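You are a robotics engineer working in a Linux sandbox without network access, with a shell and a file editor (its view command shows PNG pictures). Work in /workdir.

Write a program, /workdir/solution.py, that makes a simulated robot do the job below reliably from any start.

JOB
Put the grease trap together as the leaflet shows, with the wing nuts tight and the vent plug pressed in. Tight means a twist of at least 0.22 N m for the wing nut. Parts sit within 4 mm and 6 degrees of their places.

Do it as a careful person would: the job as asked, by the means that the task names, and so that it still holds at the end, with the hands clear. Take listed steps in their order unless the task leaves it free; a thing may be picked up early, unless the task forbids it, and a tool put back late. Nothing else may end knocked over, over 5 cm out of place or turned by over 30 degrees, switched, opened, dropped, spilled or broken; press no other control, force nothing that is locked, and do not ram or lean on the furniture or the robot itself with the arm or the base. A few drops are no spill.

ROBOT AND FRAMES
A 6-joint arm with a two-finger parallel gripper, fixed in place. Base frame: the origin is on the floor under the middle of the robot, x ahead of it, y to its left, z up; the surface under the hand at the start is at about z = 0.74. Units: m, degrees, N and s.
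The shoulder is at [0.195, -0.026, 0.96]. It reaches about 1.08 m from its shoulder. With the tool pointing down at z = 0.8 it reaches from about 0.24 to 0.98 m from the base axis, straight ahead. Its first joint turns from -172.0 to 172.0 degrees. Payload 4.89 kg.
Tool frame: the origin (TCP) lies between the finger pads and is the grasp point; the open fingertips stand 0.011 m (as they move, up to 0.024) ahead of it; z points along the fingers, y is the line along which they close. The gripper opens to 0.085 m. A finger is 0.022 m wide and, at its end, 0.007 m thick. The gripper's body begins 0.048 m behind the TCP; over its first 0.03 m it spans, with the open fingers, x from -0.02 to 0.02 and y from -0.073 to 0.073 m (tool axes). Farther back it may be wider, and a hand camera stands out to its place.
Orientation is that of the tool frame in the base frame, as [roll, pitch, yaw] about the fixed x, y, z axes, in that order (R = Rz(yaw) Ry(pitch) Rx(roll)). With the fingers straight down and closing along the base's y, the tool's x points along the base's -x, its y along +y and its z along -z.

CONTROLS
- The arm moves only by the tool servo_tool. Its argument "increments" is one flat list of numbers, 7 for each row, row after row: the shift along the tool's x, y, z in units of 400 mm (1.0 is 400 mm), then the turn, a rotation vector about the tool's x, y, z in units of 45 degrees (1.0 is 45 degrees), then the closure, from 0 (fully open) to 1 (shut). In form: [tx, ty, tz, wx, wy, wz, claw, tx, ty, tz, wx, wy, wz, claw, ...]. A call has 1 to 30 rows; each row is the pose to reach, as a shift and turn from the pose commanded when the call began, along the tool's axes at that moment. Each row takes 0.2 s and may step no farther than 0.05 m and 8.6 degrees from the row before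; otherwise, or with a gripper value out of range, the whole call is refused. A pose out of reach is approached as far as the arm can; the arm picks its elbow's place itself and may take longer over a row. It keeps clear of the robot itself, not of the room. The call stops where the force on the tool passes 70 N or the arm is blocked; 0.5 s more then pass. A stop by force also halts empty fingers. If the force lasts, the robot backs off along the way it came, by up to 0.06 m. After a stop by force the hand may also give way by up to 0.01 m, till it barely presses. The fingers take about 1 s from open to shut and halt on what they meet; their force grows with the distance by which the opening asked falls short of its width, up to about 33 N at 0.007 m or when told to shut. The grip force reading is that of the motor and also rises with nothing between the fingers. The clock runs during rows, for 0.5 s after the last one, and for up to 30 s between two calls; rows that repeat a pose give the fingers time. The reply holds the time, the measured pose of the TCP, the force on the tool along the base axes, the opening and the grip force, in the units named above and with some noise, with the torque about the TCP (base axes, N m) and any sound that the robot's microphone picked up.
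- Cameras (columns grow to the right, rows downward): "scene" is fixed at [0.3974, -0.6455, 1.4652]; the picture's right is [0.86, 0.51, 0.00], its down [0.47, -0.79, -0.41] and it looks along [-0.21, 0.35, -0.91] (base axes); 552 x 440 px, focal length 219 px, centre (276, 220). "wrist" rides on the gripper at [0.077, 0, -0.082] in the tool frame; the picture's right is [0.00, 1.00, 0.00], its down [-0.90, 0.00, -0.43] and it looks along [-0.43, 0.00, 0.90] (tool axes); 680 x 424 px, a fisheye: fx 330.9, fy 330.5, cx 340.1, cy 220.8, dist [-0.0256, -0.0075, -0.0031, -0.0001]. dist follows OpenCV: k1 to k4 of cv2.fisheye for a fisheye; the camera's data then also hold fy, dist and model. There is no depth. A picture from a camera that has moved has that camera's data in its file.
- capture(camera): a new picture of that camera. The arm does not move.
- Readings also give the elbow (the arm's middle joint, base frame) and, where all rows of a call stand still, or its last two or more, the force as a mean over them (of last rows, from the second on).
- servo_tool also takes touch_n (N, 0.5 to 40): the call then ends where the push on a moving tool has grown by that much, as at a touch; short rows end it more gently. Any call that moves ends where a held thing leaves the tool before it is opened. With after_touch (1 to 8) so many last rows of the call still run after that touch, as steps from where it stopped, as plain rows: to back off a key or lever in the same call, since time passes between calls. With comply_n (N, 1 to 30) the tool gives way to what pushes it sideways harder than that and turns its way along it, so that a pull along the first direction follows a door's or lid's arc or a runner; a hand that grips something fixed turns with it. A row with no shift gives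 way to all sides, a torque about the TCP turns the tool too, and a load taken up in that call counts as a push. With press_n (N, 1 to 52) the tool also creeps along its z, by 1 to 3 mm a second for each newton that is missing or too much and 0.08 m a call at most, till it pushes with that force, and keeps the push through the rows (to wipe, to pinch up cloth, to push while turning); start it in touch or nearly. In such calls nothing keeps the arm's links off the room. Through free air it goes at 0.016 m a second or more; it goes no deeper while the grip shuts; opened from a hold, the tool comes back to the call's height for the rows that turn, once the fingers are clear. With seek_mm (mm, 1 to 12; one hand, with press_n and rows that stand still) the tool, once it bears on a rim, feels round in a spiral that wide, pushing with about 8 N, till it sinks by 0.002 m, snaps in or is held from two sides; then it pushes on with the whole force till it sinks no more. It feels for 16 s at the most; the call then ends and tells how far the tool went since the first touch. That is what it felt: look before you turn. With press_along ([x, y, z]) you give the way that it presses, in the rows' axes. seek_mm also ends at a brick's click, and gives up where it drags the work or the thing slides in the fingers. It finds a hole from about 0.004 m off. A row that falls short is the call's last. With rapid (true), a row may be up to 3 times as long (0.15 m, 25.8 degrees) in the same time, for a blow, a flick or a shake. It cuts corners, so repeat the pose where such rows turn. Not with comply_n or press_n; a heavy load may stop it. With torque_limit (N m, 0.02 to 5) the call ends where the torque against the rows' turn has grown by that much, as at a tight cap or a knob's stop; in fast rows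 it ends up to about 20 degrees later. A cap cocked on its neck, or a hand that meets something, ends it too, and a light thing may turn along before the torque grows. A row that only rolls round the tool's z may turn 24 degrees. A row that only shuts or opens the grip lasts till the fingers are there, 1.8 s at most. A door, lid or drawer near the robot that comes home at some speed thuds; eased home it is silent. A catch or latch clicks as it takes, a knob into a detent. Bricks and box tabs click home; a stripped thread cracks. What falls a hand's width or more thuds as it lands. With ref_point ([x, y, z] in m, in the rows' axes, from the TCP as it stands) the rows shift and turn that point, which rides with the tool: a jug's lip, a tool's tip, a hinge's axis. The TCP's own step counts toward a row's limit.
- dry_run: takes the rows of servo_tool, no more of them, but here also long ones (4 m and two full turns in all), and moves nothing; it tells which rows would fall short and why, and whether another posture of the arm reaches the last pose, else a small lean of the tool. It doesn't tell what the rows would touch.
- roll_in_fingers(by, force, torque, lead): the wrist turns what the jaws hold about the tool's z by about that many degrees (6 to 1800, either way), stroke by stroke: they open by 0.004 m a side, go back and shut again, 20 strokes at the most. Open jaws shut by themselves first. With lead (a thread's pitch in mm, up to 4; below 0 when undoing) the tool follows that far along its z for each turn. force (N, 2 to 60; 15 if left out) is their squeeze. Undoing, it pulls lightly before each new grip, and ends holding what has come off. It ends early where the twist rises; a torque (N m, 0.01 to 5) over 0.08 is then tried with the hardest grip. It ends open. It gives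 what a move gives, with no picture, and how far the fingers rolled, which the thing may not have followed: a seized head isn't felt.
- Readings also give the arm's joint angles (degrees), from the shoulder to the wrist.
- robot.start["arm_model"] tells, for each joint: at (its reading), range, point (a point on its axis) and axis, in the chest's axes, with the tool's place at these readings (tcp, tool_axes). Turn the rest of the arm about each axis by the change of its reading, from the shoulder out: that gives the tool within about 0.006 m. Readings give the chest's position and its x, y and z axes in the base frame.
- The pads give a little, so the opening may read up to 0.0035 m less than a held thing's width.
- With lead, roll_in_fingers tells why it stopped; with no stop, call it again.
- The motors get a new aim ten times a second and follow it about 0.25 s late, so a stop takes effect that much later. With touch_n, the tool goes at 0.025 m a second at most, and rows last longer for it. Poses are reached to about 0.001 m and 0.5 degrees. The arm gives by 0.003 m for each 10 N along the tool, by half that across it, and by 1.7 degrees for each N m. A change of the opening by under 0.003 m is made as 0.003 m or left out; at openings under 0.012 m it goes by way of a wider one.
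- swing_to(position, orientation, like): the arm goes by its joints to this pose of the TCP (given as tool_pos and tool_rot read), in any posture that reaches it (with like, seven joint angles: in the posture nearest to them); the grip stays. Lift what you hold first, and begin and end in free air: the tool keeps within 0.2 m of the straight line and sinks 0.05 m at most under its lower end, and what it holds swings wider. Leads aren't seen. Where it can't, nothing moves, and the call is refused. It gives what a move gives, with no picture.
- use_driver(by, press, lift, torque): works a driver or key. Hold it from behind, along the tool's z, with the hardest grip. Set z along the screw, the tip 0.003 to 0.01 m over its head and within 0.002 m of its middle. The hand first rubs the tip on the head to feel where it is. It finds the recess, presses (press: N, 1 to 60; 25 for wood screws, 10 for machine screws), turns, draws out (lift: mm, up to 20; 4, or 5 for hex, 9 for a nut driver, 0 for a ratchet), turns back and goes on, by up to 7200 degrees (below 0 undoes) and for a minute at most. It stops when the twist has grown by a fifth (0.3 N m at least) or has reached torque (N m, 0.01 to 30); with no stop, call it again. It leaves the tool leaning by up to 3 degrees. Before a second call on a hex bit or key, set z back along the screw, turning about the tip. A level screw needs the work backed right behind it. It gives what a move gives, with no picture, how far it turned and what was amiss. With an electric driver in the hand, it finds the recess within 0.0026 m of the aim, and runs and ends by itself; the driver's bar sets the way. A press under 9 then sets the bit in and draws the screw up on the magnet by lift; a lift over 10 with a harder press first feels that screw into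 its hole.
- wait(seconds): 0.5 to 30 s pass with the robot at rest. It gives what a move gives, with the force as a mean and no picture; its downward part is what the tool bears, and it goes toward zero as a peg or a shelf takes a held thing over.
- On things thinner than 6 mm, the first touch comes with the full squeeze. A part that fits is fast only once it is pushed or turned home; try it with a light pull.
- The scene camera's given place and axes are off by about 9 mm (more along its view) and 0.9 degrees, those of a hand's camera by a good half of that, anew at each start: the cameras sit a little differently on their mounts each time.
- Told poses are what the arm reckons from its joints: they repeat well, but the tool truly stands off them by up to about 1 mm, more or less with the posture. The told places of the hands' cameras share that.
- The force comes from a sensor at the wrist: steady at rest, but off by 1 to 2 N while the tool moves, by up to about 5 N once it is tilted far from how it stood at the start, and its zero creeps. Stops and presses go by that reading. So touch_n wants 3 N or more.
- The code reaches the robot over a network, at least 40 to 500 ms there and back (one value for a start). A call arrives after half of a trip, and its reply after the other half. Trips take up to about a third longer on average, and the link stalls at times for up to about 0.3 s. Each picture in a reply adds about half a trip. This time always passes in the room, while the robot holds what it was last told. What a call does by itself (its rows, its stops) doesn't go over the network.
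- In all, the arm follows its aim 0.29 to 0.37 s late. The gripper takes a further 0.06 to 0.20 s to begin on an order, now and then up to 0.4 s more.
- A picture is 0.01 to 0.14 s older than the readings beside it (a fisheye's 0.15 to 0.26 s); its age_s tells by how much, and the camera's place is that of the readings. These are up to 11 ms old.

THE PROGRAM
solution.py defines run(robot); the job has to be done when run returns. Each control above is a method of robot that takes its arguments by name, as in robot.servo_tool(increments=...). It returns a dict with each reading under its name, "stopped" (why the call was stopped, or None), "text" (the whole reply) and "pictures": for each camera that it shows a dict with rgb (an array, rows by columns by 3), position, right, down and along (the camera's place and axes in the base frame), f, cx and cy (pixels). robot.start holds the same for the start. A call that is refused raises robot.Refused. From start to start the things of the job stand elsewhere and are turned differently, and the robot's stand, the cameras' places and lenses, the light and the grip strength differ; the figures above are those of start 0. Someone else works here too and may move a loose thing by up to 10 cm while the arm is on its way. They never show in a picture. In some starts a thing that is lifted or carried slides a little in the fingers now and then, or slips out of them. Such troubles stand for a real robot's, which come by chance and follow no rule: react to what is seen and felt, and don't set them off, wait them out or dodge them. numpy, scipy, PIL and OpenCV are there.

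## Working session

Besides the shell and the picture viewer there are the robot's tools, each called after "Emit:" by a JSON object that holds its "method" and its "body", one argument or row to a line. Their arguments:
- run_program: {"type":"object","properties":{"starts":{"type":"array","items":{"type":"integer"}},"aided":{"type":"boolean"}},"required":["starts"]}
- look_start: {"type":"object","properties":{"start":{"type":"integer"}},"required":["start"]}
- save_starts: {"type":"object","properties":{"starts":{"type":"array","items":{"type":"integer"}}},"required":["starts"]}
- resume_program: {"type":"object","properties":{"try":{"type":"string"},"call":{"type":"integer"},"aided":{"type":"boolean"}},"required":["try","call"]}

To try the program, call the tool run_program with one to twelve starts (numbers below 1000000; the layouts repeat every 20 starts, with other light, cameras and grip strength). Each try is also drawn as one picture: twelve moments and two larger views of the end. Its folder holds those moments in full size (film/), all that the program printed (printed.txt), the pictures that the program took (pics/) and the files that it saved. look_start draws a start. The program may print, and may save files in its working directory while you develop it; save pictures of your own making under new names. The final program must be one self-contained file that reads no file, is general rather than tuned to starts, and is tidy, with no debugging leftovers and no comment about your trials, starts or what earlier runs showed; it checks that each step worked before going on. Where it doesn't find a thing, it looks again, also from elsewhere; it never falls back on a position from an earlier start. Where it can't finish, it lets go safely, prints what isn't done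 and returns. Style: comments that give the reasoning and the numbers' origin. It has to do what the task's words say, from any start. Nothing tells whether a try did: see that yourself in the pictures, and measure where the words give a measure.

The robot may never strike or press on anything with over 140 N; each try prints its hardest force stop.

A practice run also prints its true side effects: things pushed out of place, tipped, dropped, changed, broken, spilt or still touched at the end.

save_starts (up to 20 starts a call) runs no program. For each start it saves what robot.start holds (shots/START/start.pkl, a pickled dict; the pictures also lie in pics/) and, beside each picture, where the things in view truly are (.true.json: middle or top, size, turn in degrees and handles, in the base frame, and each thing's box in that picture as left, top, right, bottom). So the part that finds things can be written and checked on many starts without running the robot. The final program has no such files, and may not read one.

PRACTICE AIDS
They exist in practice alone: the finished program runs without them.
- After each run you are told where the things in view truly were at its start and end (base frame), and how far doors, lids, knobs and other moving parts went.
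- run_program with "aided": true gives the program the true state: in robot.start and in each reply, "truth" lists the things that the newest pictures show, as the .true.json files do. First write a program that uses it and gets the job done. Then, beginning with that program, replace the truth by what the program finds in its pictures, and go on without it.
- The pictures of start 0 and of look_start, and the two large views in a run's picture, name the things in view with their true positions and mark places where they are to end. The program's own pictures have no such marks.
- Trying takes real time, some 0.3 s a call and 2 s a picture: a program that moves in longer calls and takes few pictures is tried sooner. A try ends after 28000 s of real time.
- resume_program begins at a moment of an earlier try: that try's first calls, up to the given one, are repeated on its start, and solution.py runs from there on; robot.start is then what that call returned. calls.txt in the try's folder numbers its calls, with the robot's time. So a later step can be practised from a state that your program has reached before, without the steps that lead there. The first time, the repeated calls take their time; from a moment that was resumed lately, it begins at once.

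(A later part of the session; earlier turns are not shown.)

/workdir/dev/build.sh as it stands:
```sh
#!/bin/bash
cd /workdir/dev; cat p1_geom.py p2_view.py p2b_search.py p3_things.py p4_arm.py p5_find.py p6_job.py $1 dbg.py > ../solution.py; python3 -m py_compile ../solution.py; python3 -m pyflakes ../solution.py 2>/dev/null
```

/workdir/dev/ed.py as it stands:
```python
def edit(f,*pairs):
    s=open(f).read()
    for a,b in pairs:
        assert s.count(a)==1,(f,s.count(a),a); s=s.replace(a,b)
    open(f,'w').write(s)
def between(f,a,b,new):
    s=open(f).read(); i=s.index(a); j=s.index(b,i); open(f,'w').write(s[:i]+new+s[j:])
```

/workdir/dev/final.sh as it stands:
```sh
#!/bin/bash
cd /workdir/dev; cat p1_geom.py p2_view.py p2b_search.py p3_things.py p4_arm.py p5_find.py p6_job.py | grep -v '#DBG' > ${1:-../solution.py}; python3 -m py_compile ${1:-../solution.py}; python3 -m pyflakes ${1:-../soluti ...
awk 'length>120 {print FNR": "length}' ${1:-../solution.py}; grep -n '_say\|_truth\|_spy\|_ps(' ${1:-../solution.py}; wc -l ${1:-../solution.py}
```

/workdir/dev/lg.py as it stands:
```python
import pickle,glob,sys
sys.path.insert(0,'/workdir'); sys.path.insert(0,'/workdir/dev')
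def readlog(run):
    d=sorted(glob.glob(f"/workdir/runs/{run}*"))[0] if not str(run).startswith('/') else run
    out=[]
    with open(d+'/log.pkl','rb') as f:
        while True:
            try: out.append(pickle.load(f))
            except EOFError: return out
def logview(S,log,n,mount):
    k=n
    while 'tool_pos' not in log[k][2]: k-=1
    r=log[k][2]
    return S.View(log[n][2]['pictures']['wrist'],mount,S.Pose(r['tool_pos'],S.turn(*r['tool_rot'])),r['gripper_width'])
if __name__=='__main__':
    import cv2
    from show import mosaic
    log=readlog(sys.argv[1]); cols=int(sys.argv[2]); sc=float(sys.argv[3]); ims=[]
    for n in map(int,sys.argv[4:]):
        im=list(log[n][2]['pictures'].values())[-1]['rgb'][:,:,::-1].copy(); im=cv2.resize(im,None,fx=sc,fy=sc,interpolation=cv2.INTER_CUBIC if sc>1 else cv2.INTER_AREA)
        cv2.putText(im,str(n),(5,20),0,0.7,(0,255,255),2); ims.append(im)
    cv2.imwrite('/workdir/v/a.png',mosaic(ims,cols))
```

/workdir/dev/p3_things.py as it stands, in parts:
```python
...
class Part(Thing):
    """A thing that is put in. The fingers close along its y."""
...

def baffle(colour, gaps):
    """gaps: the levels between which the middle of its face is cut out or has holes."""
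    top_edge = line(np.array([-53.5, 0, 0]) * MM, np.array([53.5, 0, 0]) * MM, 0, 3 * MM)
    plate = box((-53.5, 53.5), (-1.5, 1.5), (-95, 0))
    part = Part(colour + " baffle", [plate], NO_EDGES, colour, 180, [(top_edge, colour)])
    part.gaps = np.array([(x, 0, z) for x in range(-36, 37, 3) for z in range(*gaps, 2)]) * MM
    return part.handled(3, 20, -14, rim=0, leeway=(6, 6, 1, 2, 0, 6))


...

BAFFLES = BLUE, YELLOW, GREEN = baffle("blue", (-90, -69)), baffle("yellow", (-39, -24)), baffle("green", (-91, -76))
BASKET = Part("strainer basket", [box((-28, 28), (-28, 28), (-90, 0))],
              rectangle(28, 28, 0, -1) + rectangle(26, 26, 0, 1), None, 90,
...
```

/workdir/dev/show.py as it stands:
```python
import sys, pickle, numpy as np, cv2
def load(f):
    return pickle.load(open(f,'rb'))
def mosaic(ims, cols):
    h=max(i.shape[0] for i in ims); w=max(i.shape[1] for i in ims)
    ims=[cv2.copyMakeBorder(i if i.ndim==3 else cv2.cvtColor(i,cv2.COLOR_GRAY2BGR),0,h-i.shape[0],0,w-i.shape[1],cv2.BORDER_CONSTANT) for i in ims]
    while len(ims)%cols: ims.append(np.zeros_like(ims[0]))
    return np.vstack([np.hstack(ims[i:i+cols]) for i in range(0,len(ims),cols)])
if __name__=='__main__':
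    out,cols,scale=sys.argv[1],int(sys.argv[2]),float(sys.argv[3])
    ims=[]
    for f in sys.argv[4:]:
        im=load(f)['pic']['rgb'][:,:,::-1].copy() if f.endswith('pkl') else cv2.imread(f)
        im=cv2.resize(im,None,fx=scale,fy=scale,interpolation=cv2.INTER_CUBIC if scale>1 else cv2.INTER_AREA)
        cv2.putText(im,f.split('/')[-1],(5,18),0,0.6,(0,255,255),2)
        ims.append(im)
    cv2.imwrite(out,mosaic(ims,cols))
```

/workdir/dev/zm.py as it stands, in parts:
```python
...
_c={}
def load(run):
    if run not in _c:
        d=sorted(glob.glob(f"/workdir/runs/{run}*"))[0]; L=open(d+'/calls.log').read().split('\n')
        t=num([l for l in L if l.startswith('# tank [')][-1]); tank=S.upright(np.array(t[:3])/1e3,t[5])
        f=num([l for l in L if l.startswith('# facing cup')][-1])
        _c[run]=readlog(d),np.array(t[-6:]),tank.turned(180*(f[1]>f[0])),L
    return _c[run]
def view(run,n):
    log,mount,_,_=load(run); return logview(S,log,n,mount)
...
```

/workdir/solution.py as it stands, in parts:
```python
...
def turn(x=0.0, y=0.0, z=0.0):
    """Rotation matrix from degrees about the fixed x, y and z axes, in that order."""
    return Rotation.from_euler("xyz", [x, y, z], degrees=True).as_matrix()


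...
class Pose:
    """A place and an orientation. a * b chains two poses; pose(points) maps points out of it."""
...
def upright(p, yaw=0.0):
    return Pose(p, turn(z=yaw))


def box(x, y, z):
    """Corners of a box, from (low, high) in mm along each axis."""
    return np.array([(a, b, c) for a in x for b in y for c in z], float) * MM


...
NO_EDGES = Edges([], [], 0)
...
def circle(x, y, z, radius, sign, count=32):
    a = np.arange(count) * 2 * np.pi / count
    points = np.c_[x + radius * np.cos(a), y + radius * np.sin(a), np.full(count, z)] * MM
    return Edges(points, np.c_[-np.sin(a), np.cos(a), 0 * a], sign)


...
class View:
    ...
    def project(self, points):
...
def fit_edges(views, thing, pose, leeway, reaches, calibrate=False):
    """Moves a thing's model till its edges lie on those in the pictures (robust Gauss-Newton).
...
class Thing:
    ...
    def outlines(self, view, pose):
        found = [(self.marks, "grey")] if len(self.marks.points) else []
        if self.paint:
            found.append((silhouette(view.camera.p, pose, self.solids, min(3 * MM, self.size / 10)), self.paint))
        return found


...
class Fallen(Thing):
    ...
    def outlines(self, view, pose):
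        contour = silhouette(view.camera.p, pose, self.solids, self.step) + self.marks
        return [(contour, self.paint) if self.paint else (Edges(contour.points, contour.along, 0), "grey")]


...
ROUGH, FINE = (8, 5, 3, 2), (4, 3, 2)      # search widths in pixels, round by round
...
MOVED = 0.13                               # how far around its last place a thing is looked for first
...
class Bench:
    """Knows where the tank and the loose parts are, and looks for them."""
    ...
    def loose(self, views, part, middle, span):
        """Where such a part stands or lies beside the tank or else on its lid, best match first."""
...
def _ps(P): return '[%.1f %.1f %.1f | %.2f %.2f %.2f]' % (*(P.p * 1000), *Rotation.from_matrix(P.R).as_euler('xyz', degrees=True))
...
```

```bash
cd /workdir/dev; cat > t61.py <<'E'
import re,glob,sys,collections,numpy as np
num=lambda s:[float(x) for x in re.findall(r'-?\d+\.?\d*(?:e-?\d+)?',s)]
D=collections.defaultdict(list)
for pat in sys.argv[1:]:
  for f in sorted(glob.glob(f'/workdir/runs/{pat}_start*/calls.log')):
    run=f.split('/')[3]; part=None
    for l in open(f):
        if l.startswith('# plan'): part=l[7:].split(' cost')[0]; D['plan cost '+part].append((-num(l.split('cost')[1])[0],run))
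        elif l.startswith('# facing'):
            a,b=num(l)[-2:]; D['facing '+l.split()[2]].append((round(abs(a-b),2),run))
        elif l.startswith('# tank above'): D['tank above'].append((num(l)[-2] if 'None' not in l else 0,run))
        elif l.startswith('# tank ['): D['calib'].append((num(l)[6],run))
        elif l.startswith('# near'): D['near '+part].append((num(l)[-2],run))
        elif l.startswith('# gripped'): D['gripped '+str(part)].append((num(l)[-1],run))
        elif l.startswith('# follow'): D['follow '+str(part)].append((num(l)[6],run))
        elif l.startswith('# lid'): D['lid'].append((num(l)[6],run))
        elif l.startswith('# down'): D['nudge '+part].append((-abs(num(l)[0]),run)); v=num(l); D['down xy '+part].append((-round(np.hypot(v[1],v[2]),1),run))
        elif l.startswith('# sought'): D['sought '+part].append((num(l)[2],run))
        elif l.startswith('# slide'): v=num(l); D['slide '+part].append((-round(np.linalg.norm(v[:3]),1),run))
for k in sorted(D):
    v=sorted(D[k]); print(f'{k:28s} n {len(v):3d} med {v[len(v)//2][0]:6.2f} worst',' '.join(f'{a:g}({r[1:3]}_{r[9:]})' for a,r in v[:4]))
E
python3 t61.py 026 027 032
```

```text
calib                        n  36 med   0.98 worst 0.94(32_418) 0.97(27_134) 0.97(27_140) 0.97(32_420)
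down xy blue baffle          n  36 med  -0.40 worst -2.2(27_130) -1(27_127) -0.8(26_120) -0.7(26_139)
down xy green baffle         n  38 med  -0.50 worst -2.4(26_138) -2(27_130) -1.9(32_419) -1.1(27_134)
down xy inlet pipe           n  34 med  -0.40 worst -1.1(32_423) -1(27_134) -0.9(26_126) -0.9(27_129)
down xy lid                  n  34 med  -0.40 worst -1.2(26_122) -0.8(26_133) -0.8(26_136) -0.8(27_130)
down xy outlet pipe          n  35 med  -0.40 worst -0.9(32_417) -0.8(27_134) -0.8(27_140) -0.7(26_120)
down xy skimming cup         n  35 med  -0.40 worst -1.3(26_132) -0.9(32_412) -0.8(27_127) -0.8(27_134)
down xy strainer basket      n  34 med  -0.40 worst -1.2(27_131) -0.8(27_130) -0.6(26_136) -0.6(27_129)
down xy vent plug            n  35 med  -0.60 worst -1.5(26_139) -1.2(26_135) -1.1(32_422) -1(27_130)
down xy wing nut             n 134 med  -0.60 worst -1.9(27_127) -1.5(26_137) -1.5(26_139) -1.5(26_139)
down xy yellow baffle        n  39 med  -0.50 worst -2.2(26_133) -1.9(27_130) -1.7(32_420) -1.5(32_420)
facing cup                   n  36 med   0.42 worst 0.23(26_122) 0.26(32_413) 0.3(27_124) 0.31(26_133)
facing vent                  n 127 med   1.00 worst 0(26_125) 0(27_127) 0.04(26_135) 0.04(32_415)
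follow blue baffle           n  35 med   0.98 worst 0.97(27_128) 0.97(32_419) 0.98(26_122) 0.98(26_132)
follow green baffle          n  36 med   0.98 worst 0.97(27_124) 0.97(27_127) 0.98(26_120) 0.98(26_122)
follow inlet pipe            n  34 med   0.98 worst 0.94(26_122) 0.94(32_414) 0.95(27_134) 0.95(32_415)
follow lid                   n  34 med   0.99 worst 0.94(26_139) 0.94(32_419) 0.96(26_137) 0.97(26_135)
follow outlet pipe           n  35 med   0.99 worst 0.96(26_132) 0.96(26_139) 0.96(27_129) 0.96(32_419)
follow skimming cup          n  35 med   1.00 worst 0.97(26_138) 0.98(27_129) 0.99(26_125) 0.99(27_121)
follow strainer basket       n  35 med   1.00 worst 0.99(32_417) 0.99(32_422) 1(26_120) 1(26_122)
follow vent plug             n  39 med   0.67 worst 0.52(27_141) 0.54(26_120) 0.54(26_138) 0.56(26_120)
follow wing nut              n 134 med   0.77 worst 0.52(32_412) 0.55(26_136) 0.55(27_124) 0.56(32_415)
follow yellow baffle         n  36 med   0.98 worst 0.96(26_133) 0.96(26_136) 0.97(26_126) 0.97(27_129)
gripped blue baffle          n  35 med   0.00 worst 0(26_120) 0(26_122) 0(26_125) 0(26_126)
gripped green baffle         n  37 med   0.00 worst 0(26_120) 0(26_122) 0(26_125) 0(26_126)
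gripped inlet pipe           n  35 med   0.84 worst 0.63(27_140) 0.64(26_136) 0.72(32_420) 0.74(27_127)
gripped lid                  n  36 med   0.93 worst 0.75(27_129) 0.76(32_418) 0.78(32_420) 0.8(26_120)
gripped outlet pipe          n  35 med   0.91 worst 0.72(27_130) 0.76(27_146) 0.78(27_124) 0.81(27_131)
gripped skimming cup         n  35 med   0.91 worst 0.85(26_122) 0.86(27_124) 0.86(27_131) 0.86(32_418)
gripped strainer basket      n  36 med   0.77 worst 0.54(27_124) 0.56(32_418) 0.67(27_141) 0.7(27_130)
gripped vent plug            n  33 med   0.65 worst 0.45(26_137) 0.51(32_419) 0.53(26_126) 0.53(27_131)
gripped wing nut             n 138 med   0.64 worst 0.29(27_134) 0.34(27_134) 0.37(27_134) 0.37(27_134)
gripped yellow baffle        n  38 med   0.00 worst 0(26_120) 0(26_121) 0(26_121) 0(26_122)
lid                          n  34 med   0.79 worst 0.69(27_128) 0.69(32_422) 0.7(26_137) 0.71(26_122)
near blue baffle             n  35 med   0.99 worst 0.67(32_422) 0.75(27_130) 0.78(26_126) 0.8(26_120)
near green baffle            n  36 med   0.64 worst 0.46(32_421) 0.5(27_134) 0.51(26_136) 0.51(27_141)
near inlet pipe              n  35 med   0.92 worst 0.64(27_134) 0.66(27_124) 0.72(26_133) 0.75(26_136)
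near lid                     n  37 med   0.83 worst 0.61(26_132) 0.65(32_418) 0.67(26_138) 0.7(32_412)
near outlet pipe             n  35 med   0.92 worst 0.73(32_418) 0.75(26_135) 0.78(27_131) 0.8(32_415)
near skimming cup            n  41 med   0.93 worst 0(26_126) 0(26_133) 0(26_139) 0(27_134)
near strainer basket         n  38 med   0.98 worst 0(32_418) 0.05(32_421) 0.82(27_124) 0.88(32_413)
near vent plug               n  33 med   0.91 worst 0.72(27_146) 0.77(32_419) 0.8(26_122) 0.8(26_137)
near wing nut                n 147 med   0.75 worst 0(32_417) 0.12(27_124) 0.18(27_140) 0.19(27_140)
near yellow baffle           n  36 med   1.00 worst 0.77(32_422) 0.78(26_120) 0.87(32_423) 0.9(27_127)
nudge blue baffle            n  36 med  -0.00 worst -2(27_130) -0(26_120) -0(26_122) -0(26_125)
nudge green baffle           n  38 med  -0.00 worst -2(26_138) -2(27_130) -2(32_419) -0(26_120)
nudge inlet pipe             n  34 med  -0.00 worst -0(26_120) -0(26_122) -0(26_125) -0(26_126)
nudge lid                    n  34 med  -0.00 worst -0(26_120) -0(26_122) -0(26_125) -0(26_126)
nudge outlet pipe            n  35 med  -0.00 worst -0(26_120) -0(26_122) -0(26_125) -0(26_126)
nudge skimming cup           n  35 med  -0.00 worst -0(26_120) -0(26_122) -0(26_125) -0(26_126)
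nudge strainer basket        n  34 med  -0.00 worst -0(26_120) -0(26_122) -0(26_125) -0(26_126)
nudge vent plug              n  35 med  -0.00 worst -0(26_120) -0(26_120) -0(26_120) -0(26_122)
nudge wing nut               n 134 med  -0.00 worst -0(26_120) -0(26_120) -0(26_120) -0(26_120)
nudge yellow baffle          n  39 med  -0.00 worst -2(26_133) -2(27_130) -2(32_420) -2(32_420)
plan cost blue baffle        n  70 med  -5.60 worst -7.6(26_120) -7.6(26_120) -7.6(27_140) -7.6(27_140)
plan cost green baffle       n  74 med  -5.30 worst -6.1(32_419) -6(26_139) -6(26_139) -6(32_419)
plan cost inlet pipe         n  71 med  -3.50 worst -45.4(27_121) -32.8(26_120) -32.8(26_120) -32.8(26_136)
plan cost lid                n  74 med  -1.30 worst -212.1(32_413) -210.8(26_133) -7.6(27_129) -7.6(27_129)
plan cost outlet pipe        n  70 med  -3.30 worst -14.1(32_420) -7.3(32_420) -4.2(27_123) -4.2(27_123)
plan cost skimming cup       n  82 med  -2.90 worst -3.9(26_136) -3.9(27_123) -3.9(27_123) -3.9(32_416)
plan cost strainer basket    n  76 med  -4.00 worst -5.2(26_136) -5.2(26_136) -5.2(27_123) -5.2(27_123)
plan cost vent plug          n 106 med  -0.50 worst -3.8(26_137) -3.8(26_137) -3.8(26_137) -3.8(32_417)
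plan cost wing nut           n 533 med  -4.20 worst -82(27_141) -78.1(32_421) -77.6(26_135) -77.3(26_135)
plan cost yellow baffle      n  74 med  -2.30 worst -3(26_139) -3(26_139) -3(32_419) -3(32_419)
slide blue baffle            n  35 med  -0.30 worst -9.3(32_419) -1(26_126) -0.9(27_146) -0.8(26_135)
slide green baffle           n  36 med  -0.20 worst -10.6(32_413) -7(32_420) -4(26_138) -0.8(26_139)
slide inlet pipe             n  34 med  -0.10 worst -4.9(27_141) -1.3(32_420) -0.4(26_125) -0.2(26_132)
slide lid                    n  34 med  -0.40 worst -7.4(27_140) -4.4(26_133) -4.4(32_419) -3.9(32_423)
slide outlet pipe            n  35 med  -0.10 worst -4.4(27_130) -3.4(27_140) -0.4(27_141) -0.3(32_412)
slide skimming cup           n  35 med  -0.10 worst -7.1(26_138) -0.2(27_129) -0.2(27_130) -0.2(27_131)
slide strainer basket        n  35 med  -0.10 worst -10.3(26_137) -1.9(27_124) -0.9(32_415) -0.7(26_139)
slide vent plug              n  37 med  -0.20 worst -1.8(26_137) -0.6(27_128) -0.6(27_131) -0.5(26_122)
slide wing nut               n 134 med  -0.30 worst -3.3(26_133) -2.9(32_419) -2.5(27_134) -2.4(27_130)
slide yellow baffle          n  36 med  -0.20 worst -18.3(26_121) -0.8(26_125) -0.6(27_124) -0.4(26_126)
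sought inlet pipe            n   8 med   0.20 worst -0.1(26_135) -0.1(27_146) -0(27_129) 0.2(27_123)
sought lid                   n   2 med   0.00 worst -0.1(32_418) 0(32_421)
sought outlet pipe           n   2 med   0.70 worst 0.2(27_131) 0.7(26_120)
sought skimming cup          n   1 med  -0.70 worst -0.7(27_146)
sought strainer basket       n   1 med  14.60 worst 14.6(26_137)
sought vent plug             n  35 med  -1.50 worst -13.4(27_124) -13(26_132) -7.6(32_423) -4.4(27_141)
sought wing nut              n  56 med   0.60 worst -1.3(27_129) -0.5(26_138) -0.4(27_124) -0.4(32_412)
sought yellow baffle         n   1 med  -1.90 worst -1.9(27_134)
tank above                   n  39 med   1.00 worst 0.55(26_120) 0.7(26_120) 0.72(26_120) 0.99(27_121)
```

```bash
cd /workdir/runs; grep -E "^# (plan lid|facing vent|matches lid|near)" 032_start413/calls.log | sed -n '/lid/,+7p' | cut -c1-220 | head -14; echo; grep -E "^# (matches green|near)" 032_start421/calls.log | sed -n 1,8p | cut -c1-250; grep -n -B3 "^# near" 032_start421/calls.log | grep capture | head -4; cat > /tmp/g.py <<'E'
import re,glob
for f in sorted(glob.glob('/workdir/runs/0[23][267]_start*/calls.log')):
    v=[]
    for l in open(f):
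        if l.startswith('# matches green'): v.append(max([float(x) for x in re.findall(r"', \((\d\.\d+)\)",l)] or [0]))
    print(f.split('/')[3][1:3]+f.split('/')[3][9:],v,end='; ')
E
python3 /tmp/g.py
```

```text
# matches lid [('[896.3 -117.1 756.4 | 0.07 0.06 157.26]', (0.96), 615), ('[829.0 -88.9 756.2 | -0.04 -0.03 157.29]', (0.45), 582)]
# near [387.7 -608.3 838.8 | 0.07 -0.00 64.33] [387.8 -608.3 838.6 | -0.15 0.00 -115.66] 0 0 1.0 138
# near [440.9 -633.4 839.6 | -5.65 0.08 64.29] [441.9 -633.8 837.9 | 5.35 -0.08 -115.68] 0 0 0.54 138
# near [498.2 -661.8 838.7 | 0.15 -0.00 64.39] [498.6 -661.9 837.6 | 0.02 0.00 -115.64] 0 0 1.0 138
# near [324.0 -549.8 833.6 | 0.00 0.00 64.29] [324.6 -549.9 832.9 | 0.00 0.00 -115.70] 0 0 0.88 108
# near [279.0 -644.5 808.9 | 0.00 0.00 0.00] [278.9 -644.5 809.1 | 0.00 0.00 -90.00] 0 0 0.01 160
# near [330.1 -661.5 808.5 | 0.00 0.00 0.00] [330.3 -661.5 808.3 | 0.00 0.00 -75.00] 0 0 0.94 160
# near [355.5 -726.4 828.8 | 0.00 0.00 0.00] [356.4 -726.2 827.1 | 0.00 0.00 -75.00] 0 0 0.95 64
# plan lid cost 212.1 tilt 10 j6 -174
# matches lid [('[896.5 -116.5 756.1 | -0.23 -0.21 157.20]', (0.97), 172)]
# facing vent 0.0 1.0
# plan lid cost 0.1 tilt 0 j6 6
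# near [896.5 -116.5 756.1 | 0.23 0.21 -22.80] [896.1 -116.4 756.1 | 0.15 -0.14 -22.71] 0 0 0.95 66
# facing vent 1.0 0.0

# matches green baffle [('[182.3 -818.9 839.8 | -0.09 -0.00 52.58]', (0.75), 509), ('[184.9 -815.4 839.8 | -0.13 -0.00 52.12]', (0.53), 516), ('[181.8 -819.4 839.9 | 0.04 0.00 52.63]', (0.55), 507)]
# near [134.9 -782.4 838.9 | 0.20 0.00 52.43] [135.0 -782.4 838.7 | -0.21 -0.00 -127.77] 0 0 1.0 138
# matches green baffle [('[181.9 -818.4 839.6 | -5.23 -0.04 52.22]', (0.64), 138)]
# near [181.9 -818.4 839.6 | -5.23 -0.04 52.22] [180.6 -817.7 841.0 | 6.45 -0.03 -127.09] 0 0 0.46 138
# matches green baffle [('[182.6 -818.4 839.7 | -5.25 -0.03 52.33]', (0.64), 138)]
# matches green baffle [('[182.7 -818.8 839.5 | 0.14 0.00 52.24]', (0.85), 276), ('[200.8 -795.2 839.3 | 0.04 0.00 52.37]', (0.41), 276), ('[179.0 -823.3 839.0 | -0.77 -0.00 52.38]', (0.57), 276)]
# near [182.7 -818.8 839.5 | 0.14 0.00 52.24] [182.8 -818.8 839.4 | -0.14 -0.00 -127.81] 0 0 1.0 138
# near [230.3 -855.7 839.1 | 0.19 0.00 52.27] [230.1 -855.6 839.5 | -0.20 -0.00 -127.75] 0 0 1.0 138
35-18 capture wrist real119 
65-39 capture wrist real185 
76-45 capture wrist real202 
106-66 capture wrist real272 
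26120 [0.75, 0.64]; 26121 [0.74]; 26122 [0.82, 0.74]; 26125 [0.69, 0.62]; 26126 [0.8, 0.63]; 26132 [0.88, 0.62]; 26133 [0.78, 0.64]; 26135 [0.81, 0.61]; 26136 [0.76, 0.62]; 26137 [0.79, 0.62]; 26138 [0.79, 0.64]; 26139 [0.77, 0.61]; 27121 [0.73, 0.63]; 27123 [0.73, 0.6]; 27124 [0.74, 0.62]; 27127 [0.71, 0.62]; 27128 [0.76, 0.65]; 27129 [0.82, 0.63]; 27130 [0.87, 0.64]; 27131 [0.84, 0.62]; 27134 [0.88, 0.64]; 27140 [0.73, 0.74]; 27141 [0.74, 0.64]; 27146 [0.75, 0.62]; 32412 [0.83, 0.64]; 32413 [0.76, 0.64]; 32414 [0.89, 0.66]; 32415 [0.82, 0.62]; 32416 [0.77, 0.62]; 32417 [0.79, 0.62]; 32418 [0.76, 0.74]; 32419 [0.76, 0.64]; 32420 [0.76, 0.64]; 32421 [0.75, 0.64, 0.64, 0.85]; 32422 [0.8, 0.64]; 32423 [0.75, 0.64]; 
```

```bash
cd /workdir/dev; cat > t62.py <<'E'
from zm import *
from solution import *
S._say=lambda *a:None
ims=[]
for run in '032_start421','032_start413','027_start123':
    log,mount,tank,L=load(run); caps=[]
    k=[i for i,l in enumerate(L) if l.startswith('# matches green')][1]
    caps=[int(l.split()[0]) for l in L[:k] if 'capture wrist' in l][-1:]+[int(l.split()[0]) for l in L[k:] if 'capture wrist' in l][:1]
    p=num(L[k].split("[('")[1])[:6]
    pose=Pose(np.array(p[:3])/1e3,turn(*p[3:])); up=upright(pose.p,pose.yaw)
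    vs=[view(run,n) for n in caps]
    for name,R in ('rough',ROUGH),('fine',FINE),('(6,4,3,2)',(6,4,3,2)):
        f=fit_edges(vs[:1],GREEN,up,GREEN.leeway,R); g=fit_edges(vs,GREEN,up,GREEN.leeway,R)
        print(run,name,S._ps(f.pose),round(f.support,2),'| two',S._ps(g.pose),round(g.support,2))
    for v in vs:
        im=v.picture['rgb'][:,:,::-1].copy(); sc=3
        im=cv2.resize(im,None,fx=sc,fy=sc,interpolation=cv2.INTER_CUBIC)
        for P,c in (pose,(0,0,255)),(g.pose,(255,255,255)):
            for e,_ in GREEN.outlines(v,P):
                for u in v.project(P(e.points)): cv2.circle(im,tuple(((u+0.5)*sc).astype(int)),1,c,-1)
        u=((v.project(pose([[0,0,-0.04]]))[0])*sc).astype(int)
        ims.append(cv2.copyMakeBorder(im,400,400,400,400,0)[u[1]+150:u[1]+650,u[0]+150:u[0]+650])
cv2.imwrite('/workdir/v/a.png',mosaic(ims[0::2]+ims[1::2],3))
E
python3 t62.py
```

```text
032_start421 rough [182.2 -818.7 839.4 | -0.44 0.00 52.27] 0.72 | two [182.5 -819.1 838.5 | -0.25 0.00 52.36] 0.8
032_start421 fine [182.2 -818.7 839.3 | -0.15 0.00 52.22] 0.7 | two [182.5 -819.1 838.5 | -0.24 0.00 52.36] 0.8
032_start421 (6,4,3,2) [182.2 -818.8 839.3 | -0.12 0.00 52.27] 0.71 | two [182.5 -819.1 838.5 | -0.25 0.00 52.36] 0.79
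032_start413 rough [441.4 -633.5 839.3 | -0.55 -0.00 64.24] 0.72 | two [442.0 -633.9 838.0 | -0.07 0.00 64.36] 0.74
032_start413 fine [441.4 -633.6 839.2 | -0.31 0.00 64.32] 0.71 | two [442.0 -633.9 837.9 | -0.07 0.00 64.35] 0.73
032_start413 (6,4,3,2) [441.5 -633.6 839.2 | -0.28 0.00 64.37] 0.71 | two [442.0 -633.9 838.0 | -0.07 0.00 64.34] 0.74
027_start123 rough [780.4 -265.3 839.6 | -0.81 -0.00 90.10] 0.72 | two [780.9 -265.2 838.7 | -0.08 -0.00 89.97] 0.84
027_start123 fine [780.5 -265.3 839.5 | -0.30 -0.00 90.08] 0.7 | two [780.9 -265.2 838.7 | -0.08 -0.00 89.97] 0.84
027_start123 (6,4,3,2) [780.5 -265.3 839.5 | -0.33 -0.00 90.15] 0.71 | two [780.9 -265.2 838.7 | -0.08 -0.00 89.97] 0.84
```

View /workdir/v/a.png

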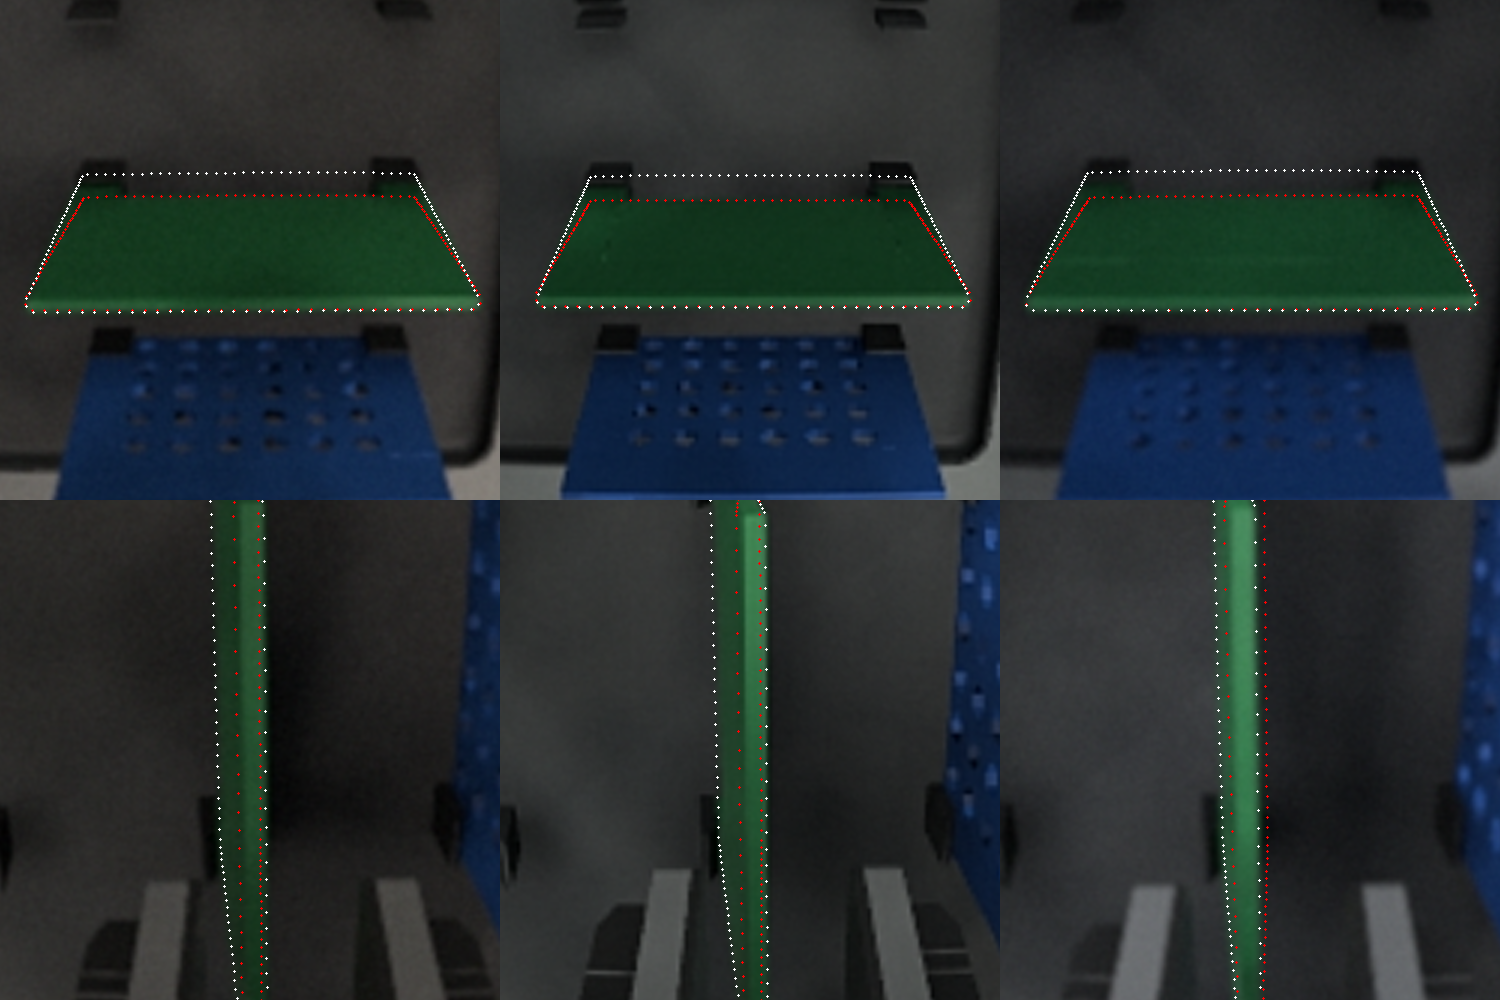

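```bash
cd /workdir/dev; cat > t63.py <<'E'
from zm import *
from solution import *
import copy
S._say=lambda *a:None
cases=[]
for run in '032_start421','032_start413','027_start123','032_start416','032_start418':
    log,mount,tank,L=load(run); caps=[]
    k=[i for i,l in enumerate(L) if l.startswith('# matches green')][1]
    caps=[int(l.split()[0]) for l in L[:k] if 'capture wrist' in l][-1:]+[int(l.split()[0]) for l in L[k:] if 'capture wrist' in l][:1]
    p=num(L[k].split("[('")[1])[:6]
    pose=Pose(np.array(p[:3])/1e3,turn(*p[3:])); up=upright(pose.p,pose.yaw)
    vs=[view(run,n) for n in caps]
    cases.append((vs,fit_edges(vs,GREEN,up,GREEN.leeway,FINE).pose))
for h in 68,70,72,73,74,76,78:
  for w in 38,40,42:
    G=copy.copy(GREEN); G.solids=[box((-53.5,53.5),(-1.5,1.5),(-h,0))]+[box((w*s,53.5*s),(-1.5,1.5),(-95,-h)) for s in (1,-1)]
    r=[fit_edges(vs,G,p,(6,6,1,0,0,6),FINE) for vs,p in [(vs,upright(p.p,p.yaw)) for vs,p in cases]]
    r2=[fit_edges(vs,G,p,G.leeway,FINE) for vs,p in cases]
    print(h,w,[round(float(f.support),2) for f in r],[round(float(f.pose.tilt),1) for f in r2])
E
python3 t63.py
```

```text
68 38 [0.77, 0.86, 0.87, 0.82, 0.79] [0.2, 0.2, 0.2, 0.0, 0.0]
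68 40 [0.8, 0.88, 0.87, 0.85, 0.81] [0.2, 0.2, 0.2, 0.0, 0.1]
68 42 [0.81, 0.87, 0.87, 0.84, 0.79] [0.2, 0.2, 0.2, 0.0, 0.1]
70 38 [0.86, 0.87, 0.89, 0.89, 0.89] [0.2, 0.1, 0.1, 0.0, 0.1]
70 40 [0.88, 0.89, 0.9, 0.92, 0.92] [0.2, 0.1, 0.1, 0.0, 0.1]
70 42 [0.86, 0.88, 0.9, 0.91, 0.9] [0.2, 0.1, 0.1, 0.0, 0.1]
72 38 [0.88, 0.88, 0.89, 0.9, 0.9] [0.1, 0.0, 0.1, 0.1, 0.1]
72 40 [0.9, 0.9, 0.9, 0.93, 0.92] [0.1, 0.1, 0.1, 0.1, 0.1]
72 42 [0.87, 0.88, 0.9, 0.91, 0.91] [0.1, 0.1, 0.1, 0.1, 0.1]
73 38 [0.89, 0.88, 0.9, 0.91, 0.9] [0.0, 0.0, 0.0, 0.1, 0.1]
73 40 [0.91, 0.89, 0.9, 0.94, 0.93] [0.0, 0.0, 0.0, 0.1, 0.1]
73 42 [0.88, 0.86, 0.9, 0.91, 0.91] [0.0, 0.1, 0.1, 0.1, 0.1]
74 38 [0.89, 0.8, 0.85, 0.89, 0.91] [0.0, 0.0, 0.0, 0.1, 0.1]
74 40 [0.91, 0.81, 0.85, 0.91, 0.93] [0.0, 0.0, 0.0, 0.1, 0.1]
74 42 [0.89, 0.8, 0.85, 0.9, 0.92] [0.0, 0.0, 0.0, 0.1, 0.1]
76 38 [0.81, 0.8, 0.81, 0.83, 0.81] [0.1, 0.0, 0.0, 0.2, 0.1]
76 40 [0.83, 0.81, 0.81, 0.84, 0.83] [0.0, 0.0, 0.0, 0.1, 0.1]
76 42 [0.81, 0.8, 0.81, 0.83, 0.81] [0.0, 0.0, 0.0, 0.2, 0.1]
78 38 [0.82, 0.8, 0.82, 0.83, 0.82] [0.1, 0.0, 0.0, 0.2, 0.0]
78 40 [0.82, 0.8, 0.82, 0.83, 0.82] [0.1, 0.0, 0.0, 0.2, 0.0]
78 42 [0.8, 0.8, 0.82, 0.83, 0.81] [0.1, 0.0, 0.0, 0.2, 0.0]
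```

```bash
cd /workdir/dev; python3 - <<'E'
from ed import *
edit('p3_things.py',
('''def baffle(colour, gaps):
    """gaps: the levels between which the middle of its face is cut out or has holes."""
''','''def baffle(colour, gaps, depth=95):
    """gaps: the levels between which the middle of its face is cut out or has holes.
    depth: how far its plate reaches down; the rest of its height is a leg at each end."""
'''),
('''    plate = box((-53.5, 53.5), (-1.5, 1.5), (-95, 0))
    part = Part(colour + " baffle", [plate], NO_EDGES, colour, 180, [(top_edge, colour)])
''','''    plate = box((-53.5, 53.5), (-1.5, 1.5), (-depth, 0))
    legs = [box((40 * side, 53.5 * side), (-1.5, 1.5), (-95, -depth)) for side in (1, -1) if depth < 95]
    part = Part(colour + " baffle", [plate, *legs], NO_EDGES, colour, 180, [(top_edge, colour)])
'''),
('''BAFFLES = BLUE, YELLOW, GREEN = baffle("blue", (-90, -69)), baffle("yellow", (-39, -24)), baffle("green", (-91, -76))
''','''BLUE, YELLOW, GREEN = baffle("blue", (-90, -69)), baffle("yellow", (-39, -24)), baffle("green", (-91, -76), 73)
BAFFLES = BLUE, YELLOW, GREEN
'''))
E
./build.sh; cat > t64.py <<'E'
from zm import *
from solution import *
S._say=lambda *a:said.append(a)
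def one(run):
    global said; said=[]
    log,mount,tank,L=load(run); out=run
    for part in BAFFLES:
        ks=[i for i,l in enumerate(L) if l.startswith('# matches '+part.name)]
        if len(ks)<2: continue
        k=ks[1]
        caps=[int(l.split()[0]) for l in L[:k] if 'capture wrist' in l][-1:]+[int(l.split()[0]) for l in L[k:] if 'capture wrist' in l][:1]
        p=num(L[ks[0]].split("[('")[1])[:6]
        vs=[view(run,n) for n in caps]
        b=Bench(None); b.tank=tank
        f=b.loose(vs[:1],part,np.array(p[:3])/1e3,MOVED)
        if not f: out+=' | %s NONE'%part.name; continue
        s=max(x[1] for x in said[-1][2])
        g=fit_edges(vs,part,f[0],part.leeway,ROUGH)
        out+=' | %s far %.2f tilt %.1f two %.1f near %.2f'%(part.name[:3],s,f[0].tilt,g.pose.tilt,fit_edges(vs[1:],part,g.pose,(0,)*6,(2,)).support)
    _c.clear()
    return out
import zm; _c=zm._c
if __name__=='__main__':
    from multiprocessing import Pool
    runs=[d.split('/')[-1] for b in ('026','027','032') for d in sorted(glob.glob(f'/workdir/runs/{b}_start*'))]
    with Pool(2) as p:
        for r in p.imap(one,runs): print(r,flush=True)
E
python3 t64.py; grep -l "fell.pkl" t*.py
```

```text
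026_start120 | blu far 0.90 tilt 0.0 two 0.6 near 0.80 | yel far 0.88 tilt 0.0 two 0.5 near 0.78 | gre far 0.91 tilt 0.5 two 0.1 near 0.99
026_start121 | yel far 0.90 tilt 0.3 two 0.4 near 1.00
026_start122 | blu far 0.90 tilt 0.2 two 0.2 near 1.00 | yel far 0.89 tilt 0.2 two 0.1 near 1.00 | gre far 0.89 tilt 0.5 two 0.2 near 1.00
026_start125 | blu far 0.91 tilt 0.0 two 0.4 near 0.98 | yel far 0.89 tilt 0.0 two 0.4 near 0.96 | gre far 0.89 tilt 0.4 two 0.1 near 1.00
026_start126 | blu far 0.91 tilt 0.1 two 0.4 near 0.78 | yel far 0.90 tilt 0.2 two 0.3 near 0.91 | gre far 0.89 tilt 0.4 two 0.0 near 1.00
026_start132 | blu far 0.91 tilt 0.3 two 0.4 near 1.00 | yel far 0.91 tilt 0.2 two 0.3 near 0.96 | gre far 0.88 tilt 0.3 two 0.0 near 0.94
026_start133 | blu far 0.89 tilt 0.1 two 0.0 near 1.00 | yel far 0.90 tilt 0.1 two 0.0 near 0.99 | gre far 0.89 tilt 0.3 two 0.1 near 0.92
026_start135 | blu far 0.88 tilt 0.1 two 0.1 near 0.96 | yel far 0.89 tilt 0.2 two 0.1 near 0.94 | gre far 0.86 tilt 0.6 two 0.0 near 0.97
026_start136 | blu far 0.89 tilt 0.1 two 0.1 near 1.00 | yel far 0.91 tilt 0.1 two 0.1 near 1.00 | gre far 0.87 tilt 0.4 two 0.0 near 0.98
026_start137 | blu far 0.89 tilt 0.0 two 0.1 near 1.00 | yel far 0.90 tilt 0.1 two 0.1 near 1.00 | gre far 0.89 tilt 0.6 two 0.0 near 0.99
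026_start138 | blu far 0.89 tilt 0.0 two 0.5 near 1.00 | yel far 0.91 tilt 0.0 two 0.4 near 1.00 | gre far 0.86 tilt 0.5 two 0.2 near 0.97
026_start139 | blu far 0.89 tilt 0.3 two 0.5 near 0.99 | yel far 0.89 tilt 0.2 two 0.3 near 1.00 | gre far 0.87 tilt 0.6 two 0.1 near 0.99
027_start121 | blu far 0.91 tilt 0.1 two 0.1 near 1.00 | yel far 0.89 tilt 0.2 two 0.4 near 1.00 | gre far 0.88 tilt 0.3 two 0.2 near 0.93
027_start123 | blu far 0.89 tilt 0.2 two 0.3 near 0.99 | yel far 0.88 tilt 0.1 two 0.2 near 1.00 | gre far 0.84 tilt 0.6 two 0.0 near 0.99
027_start124 | blu far 0.90 tilt 0.1 two 0.1 near 1.00 | yel far 0.88 tilt 0.1 two 0.1 near 1.00 | gre far 0.86 tilt 0.3 two 0.0 near 0.90
027_start127 | blu far 0.89 tilt 0.0 two 1.1 near 0.81 | yel far 0.88 tilt 0.0 two 0.2 near 0.90 | gre far 0.86 tilt 0.5 two 0.2 near 0.98
027_start128 | blu far 0.88 tilt 0.1 two 0.1 near 1.00 | yel far 0.90 tilt 0.1 two 0.0 near 0.99 | gre far 0.84 tilt 0.5 two 0.1 near 0.97
027_start129 | blu far 0.91 tilt 0.2 two 0.4 near 0.98 | yel far 0.90 tilt 0.1 two 0.3 near 0.99 | gre far 0.87 tilt 0.4 two 0.1 near 1.00
027_start130 | blu far 0.92 tilt 0.1 two 0.4 near 0.75 | yel far 0.91 tilt 0.0 two 0.3 near 0.93 | gre far 0.86 tilt 0.1 two 0.1 near 0.97
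027_start131 | blu far 0.90 tilt 0.1 two 0.1 near 0.99 | yel far 0.91 tilt 0.0 two 0.1 near 1.00 | gre far 0.86 tilt 0.3 two 0.1 near 0.98
027_start134 | blu far 0.88 tilt 0.0 two 0.2 near 0.99 | yel far 0.88 tilt 0.1 two 0.0 near 0.99 | gre far 0.86 tilt 0.4 two 0.1 near 1.00
027_start140 | blu far 0.90 tilt 0.0 two 0.2 near 0.99 | yel far 0.89 tilt 0.0 two 0.1 near 1.00 | gre far 0.89 tilt 0.5 two 0.1 near 0.98
027_start141 | blu far 0.90 tilt 0.0 two 0.1 near 1.00 | yel far 0.89 tilt 0.1 two 0.0 near 1.00 | gre far 0.88 tilt 0.6 two 0.0 near 0.91
027_start146 | blu far 0.91 tilt 0.0 two 0.1 near 0.99 | yel far 0.89 tilt 0.1 two 0.1 near 1.00 | gre far 0.89 tilt 0.2 two 0.2 near 0.89
032_start412 | blu far 0.91 tilt 0.2 two 0.7 near 0.96 | yel far 0.91 tilt 0.1 two 0.4 near 1.00 | gre far 0.89 tilt 0.5 two 0.1 near 0.97
032_start413 | blu far 0.89 tilt 0.2 two 0.0 near 1.00 | yel far 0.91 tilt 0.1 two 0.1 near 1.00 | gre far 0.86 tilt 0.9 two 0.0 near 0.95
032_start414 | blu far 0.90 tilt 0.0 two 0.1 near 1.00 | yel far 0.88 tilt 0.0 two 0.1 near 1.00 | gre far 0.89 tilt 0.5 two 0.2 near 0.98
032_start415 | blu far 0.89 tilt 0.2 two 0.0 near 0.98 | yel far 0.90 tilt 0.0 two 0.0 near 0.99 | gre far 0.87 tilt 0.5 two 0.1 near 0.99
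032_start416 | blu far 0.91 tilt 0.2 two 0.1 near 0.99 | yel far 0.88 tilt 0.1 two 0.1 near 0.99 | gre far 0.88 tilt 0.6 two 0.1 near 0.99
032_start417 | blu far 0.91 tilt 0.0 two 0.2 near 1.00 | yel far 0.89 tilt 0.0 two 0.0 near 1.00 | gre far 0.87 tilt 0.4 two 0.3 near 1.00
032_start418 | blu far 0.89 tilt 0.1 two 0.2 near 0.99 | yel far 0.89 tilt 0.1 two 0.2 near 0.99 | gre far 0.87 tilt 0.6 two 0.1 near 1.00
032_start419 | blu far 0.88 tilt 0.2 two 0.3 near 1.00 | yel far 0.88 tilt 0.1 two 0.1 near 0.99 | gre far 0.86 tilt 0.4 two 0.2 near 1.00
032_start420 | blu far 0.89 tilt 0.2 two 0.0 near 0.99 | yel far 0.88 tilt 0.1 two 0.0 near 1.00 | gre far 0.89 tilt 0.4 two 0.1 near 1.00
032_start421 | blu far 0.91 tilt 0.2 two 0.2 near 1.00 | yel far 0.88 tilt 0.2 two 0.2 near 1.00 | gre far 0.86 tilt 0.3 two 0.0 near 0.94
032_start422 | blu far 0.92 tilt 0.1 two 1.3 near 0.68 | yel far 0.91 tilt 0.0 two 0.2 near 0.77 | gre far 0.87 tilt 0.4 two 0.0 near 0.94
032_start423 | blu far 0.91 tilt 0.0 two 0.0 near 0.89 | yel far 0.91 tilt 0.0 two 0.2 near 0.87 | gre far 0.87 tilt 0.4 two 0.1 near 0.98
t40.py
t41.py
t43.py
t46.py
```

```bash
cd /workdir/dev; cat t46.py | head -40; grep -l dropped_baffle t*.py
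```

```text
# adds the views of the recoveries in batches 024 and 025 to the cases
import sys,glob,numpy as np,pickle
sys.path.insert(0,'/workdir')
from lg import readlog
cases=pickle.load(open('fell.pkl','rb'))[:31]
for d in sorted(glob.glob('/workdir/runs/02[45]*')):
    log=readlog(d); n=0; L=open(d+'/calls.log').read().split('\n'); new=False
    l=[l for l in L if l.startswith('# tank [')][0]; mount=np.array(eval('['+l.split('[')[2]))
    for l in L:
        if l[:1].isdigit(): n=int(l.split()[0])
        if l.startswith('# DROP'): name=' '.join(l.split()[2:4]); new=True
        if l.startswith('# dropped') and new:
            new=False; caps=[k for k in range(n-7,n+1) if log[k][0]=='capture']
            t=[x for k in caps for x in log[k][2]['truth'] if x['name']==name][0]
            tank=[x for x in log[0][2]['truth']+log[2][2]['truth'] if 'tank' in x['name']][0]
            cases.append(dict(run=d,t=t,mount=mount,tank=tank,views=[(log[k][2]['pictures']['wrist'],{a:log[k-1][2][a] for a in ('tool_pos','tool_rot','gripper_width')}) for k in caps]))
pickle.dump(cases,open('fell.pkl','wb'))
t43.py
```

```bash
cd /workdir/dev; cat t43.py
```

```text
import sys,pickle,time,numpy as np,cv2
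sys.path.insert(0,'/workdir'); sys.path.insert(0,'/workdir/dev')
import solution as S
from solution import *
from multiprocessing import Pool
cases=pickle.load(open('fell.pkl','rb'))
def mk(c,p,r): return View(p,c['mount'],Pose(r['tool_pos'],turn(*r['tool_rot'])),r['gripper_width'])
def one(i):
    said=[]; S._say=lambda *a: said.append(' '.join(map(str,a[2:]))); S._truth=lambda *a:0
    c=cases[i]; part={'y':YELLOW,'g':GREEN,'b':BLUE}[c['t']['name'][0]]
    views=[mk(c,*v) for v in c['views']]; t=time.time()
    pose=dropped_baffle(views,part,np.r_[np.array(c['t']['centre'][:2])+[0.015,-0.01],0.82])
    if pose is None: return f"{i} None {said}",None
    z=pose(part.corners)[:,2]
    return f"{i} {part.paint} err {((pose([0,0,-0.0475])-c['t']['centre'])*1e3).round()} z {(np.array([z.min(),z.max()])-c['t']['foot_top_z']).round(3)*1e3} tilt {pose.tilt:.0f} vs {c['t']['tilt']} {said} {time.time()-t:.1f}s",pose
if __name__=='__main__':
    I=[i for i,c in enumerate(cases) if c['views'] and c['t']['name'][0]!='s']
    with Pool(2) as p: res=p.map(one,I)
    for r,_ in res: print(r)
    pickle.dump({i:(r[1].p,r[1].R) for i,r in zip(I,res) if r[1]},open('fellposes.pkl','wb'))
```

```bash
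cd /workdir/dev; sed -e "s/c\['t'\]\['name'\]\[0\]!='s'/c['t']['name'][0]=='g'/" -e '/fellposes/d' t43.py > t65.py; time python3 t65.py | cut -c1-170
```

```text
1 green err [-1.  1. -1.] z [-1. -1.] tilt 100 vs 100 ['support 0.79 filled 0.00 1.00'] 2.0s
8 green err [-1.  1. -0.] z [-1. -1.] tilt 176 vs 176 ['support 0.69 filled 0.01 0.85'] 2.1s
12 green err [ 0. -0.  1.] z [ 1. -0.] tilt 71 vs 71 ['support 0.66 filled 0.00 0.84'] 2.1s
16 green err [-1. -0. -0.] z [-1. -1.] tilt 90 vs 90 ['support 0.82 filled 0.00 1.00'] 2.0s
20 green err [ 1. -1. -0.] z [-1.  0.] tilt 72 vs 72 ['support 0.82 filled 0.00 1.00'] 2.1s
24 green err [-1. -1.  1.] z [1. 0.] tilt 15 vs 16 ['support 0.84 filled 0.00 1.00'] 1.7s
28 green err [-1. -0.  0.] z [-0.  0.] tilt 90 vs 90 ['support 0.59 filled 0.03 0.81'] 1.9s
32 green err [ 0. -1. -0.] z [-1. -1.] tilt 90 vs 90 ['support 0.82 filled 0.00 1.00'] 2.0s
35 green err [ 1. -1. -1.] z [-2. -0.] tilt 96 vs 95 ['support 0.89 filled 0.00 1.00'] 1.9s
38 green err [-1. -2. -0.] z [-0.  0.] tilt 87 vs 87 ['support 0.84 filled 0.00 1.00'] 2.0s
41 green err [-1.  0. -2.] z [-2. -0.] tilt 91 vs 90 ['support 0.89 filled 0.00 1.00'] 1.7s
42 green err [ 0. -1. -0.] z [-1. -1.] tilt 90 vs 90 ['support 0.82 filled 0.00 1.00'] 1.7s
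45 green err [-2.  1. -0.] z [-1. -1.] tilt 90 vs 90 ['support 0.69 filled 0.00 1.00'] 1.9s
48 green err [ 0. -0. -0.] z [-0.  0.] tilt 2 vs 2 ['support 0.90 filled 0.00 1.00'] 1.8s
50 green err [ 1. -1. -1.] z [-2. -0.] tilt 97 vs 96 ['support 0.89 filled 0.00 1.00'] 1.7s
52 green err [-0.  0. -0.] z [-1. -1.] tilt 92 vs 91 ['support 0.77 filled 0.00 1.00'] 2.1s
54 green err [-2. -2.  1.] z [ 1. -0.] tilt 90 vs 90 ['support 0.76 filled 0.00 1.00'] 2.1s
55 green err [-0.  1. -1.] z [-1. -1.] tilt 89 vs 89 ['support 0.89 filled 0.00 1.00'] 1.5s
real	0m18.087s
user	0m34.343s
sys	0m0.447s
```

```bash
cd /workdir/dev; ./build.sh; ./final.sh /tmp/final.py
```

```text
1800 /tmp/final.py
```

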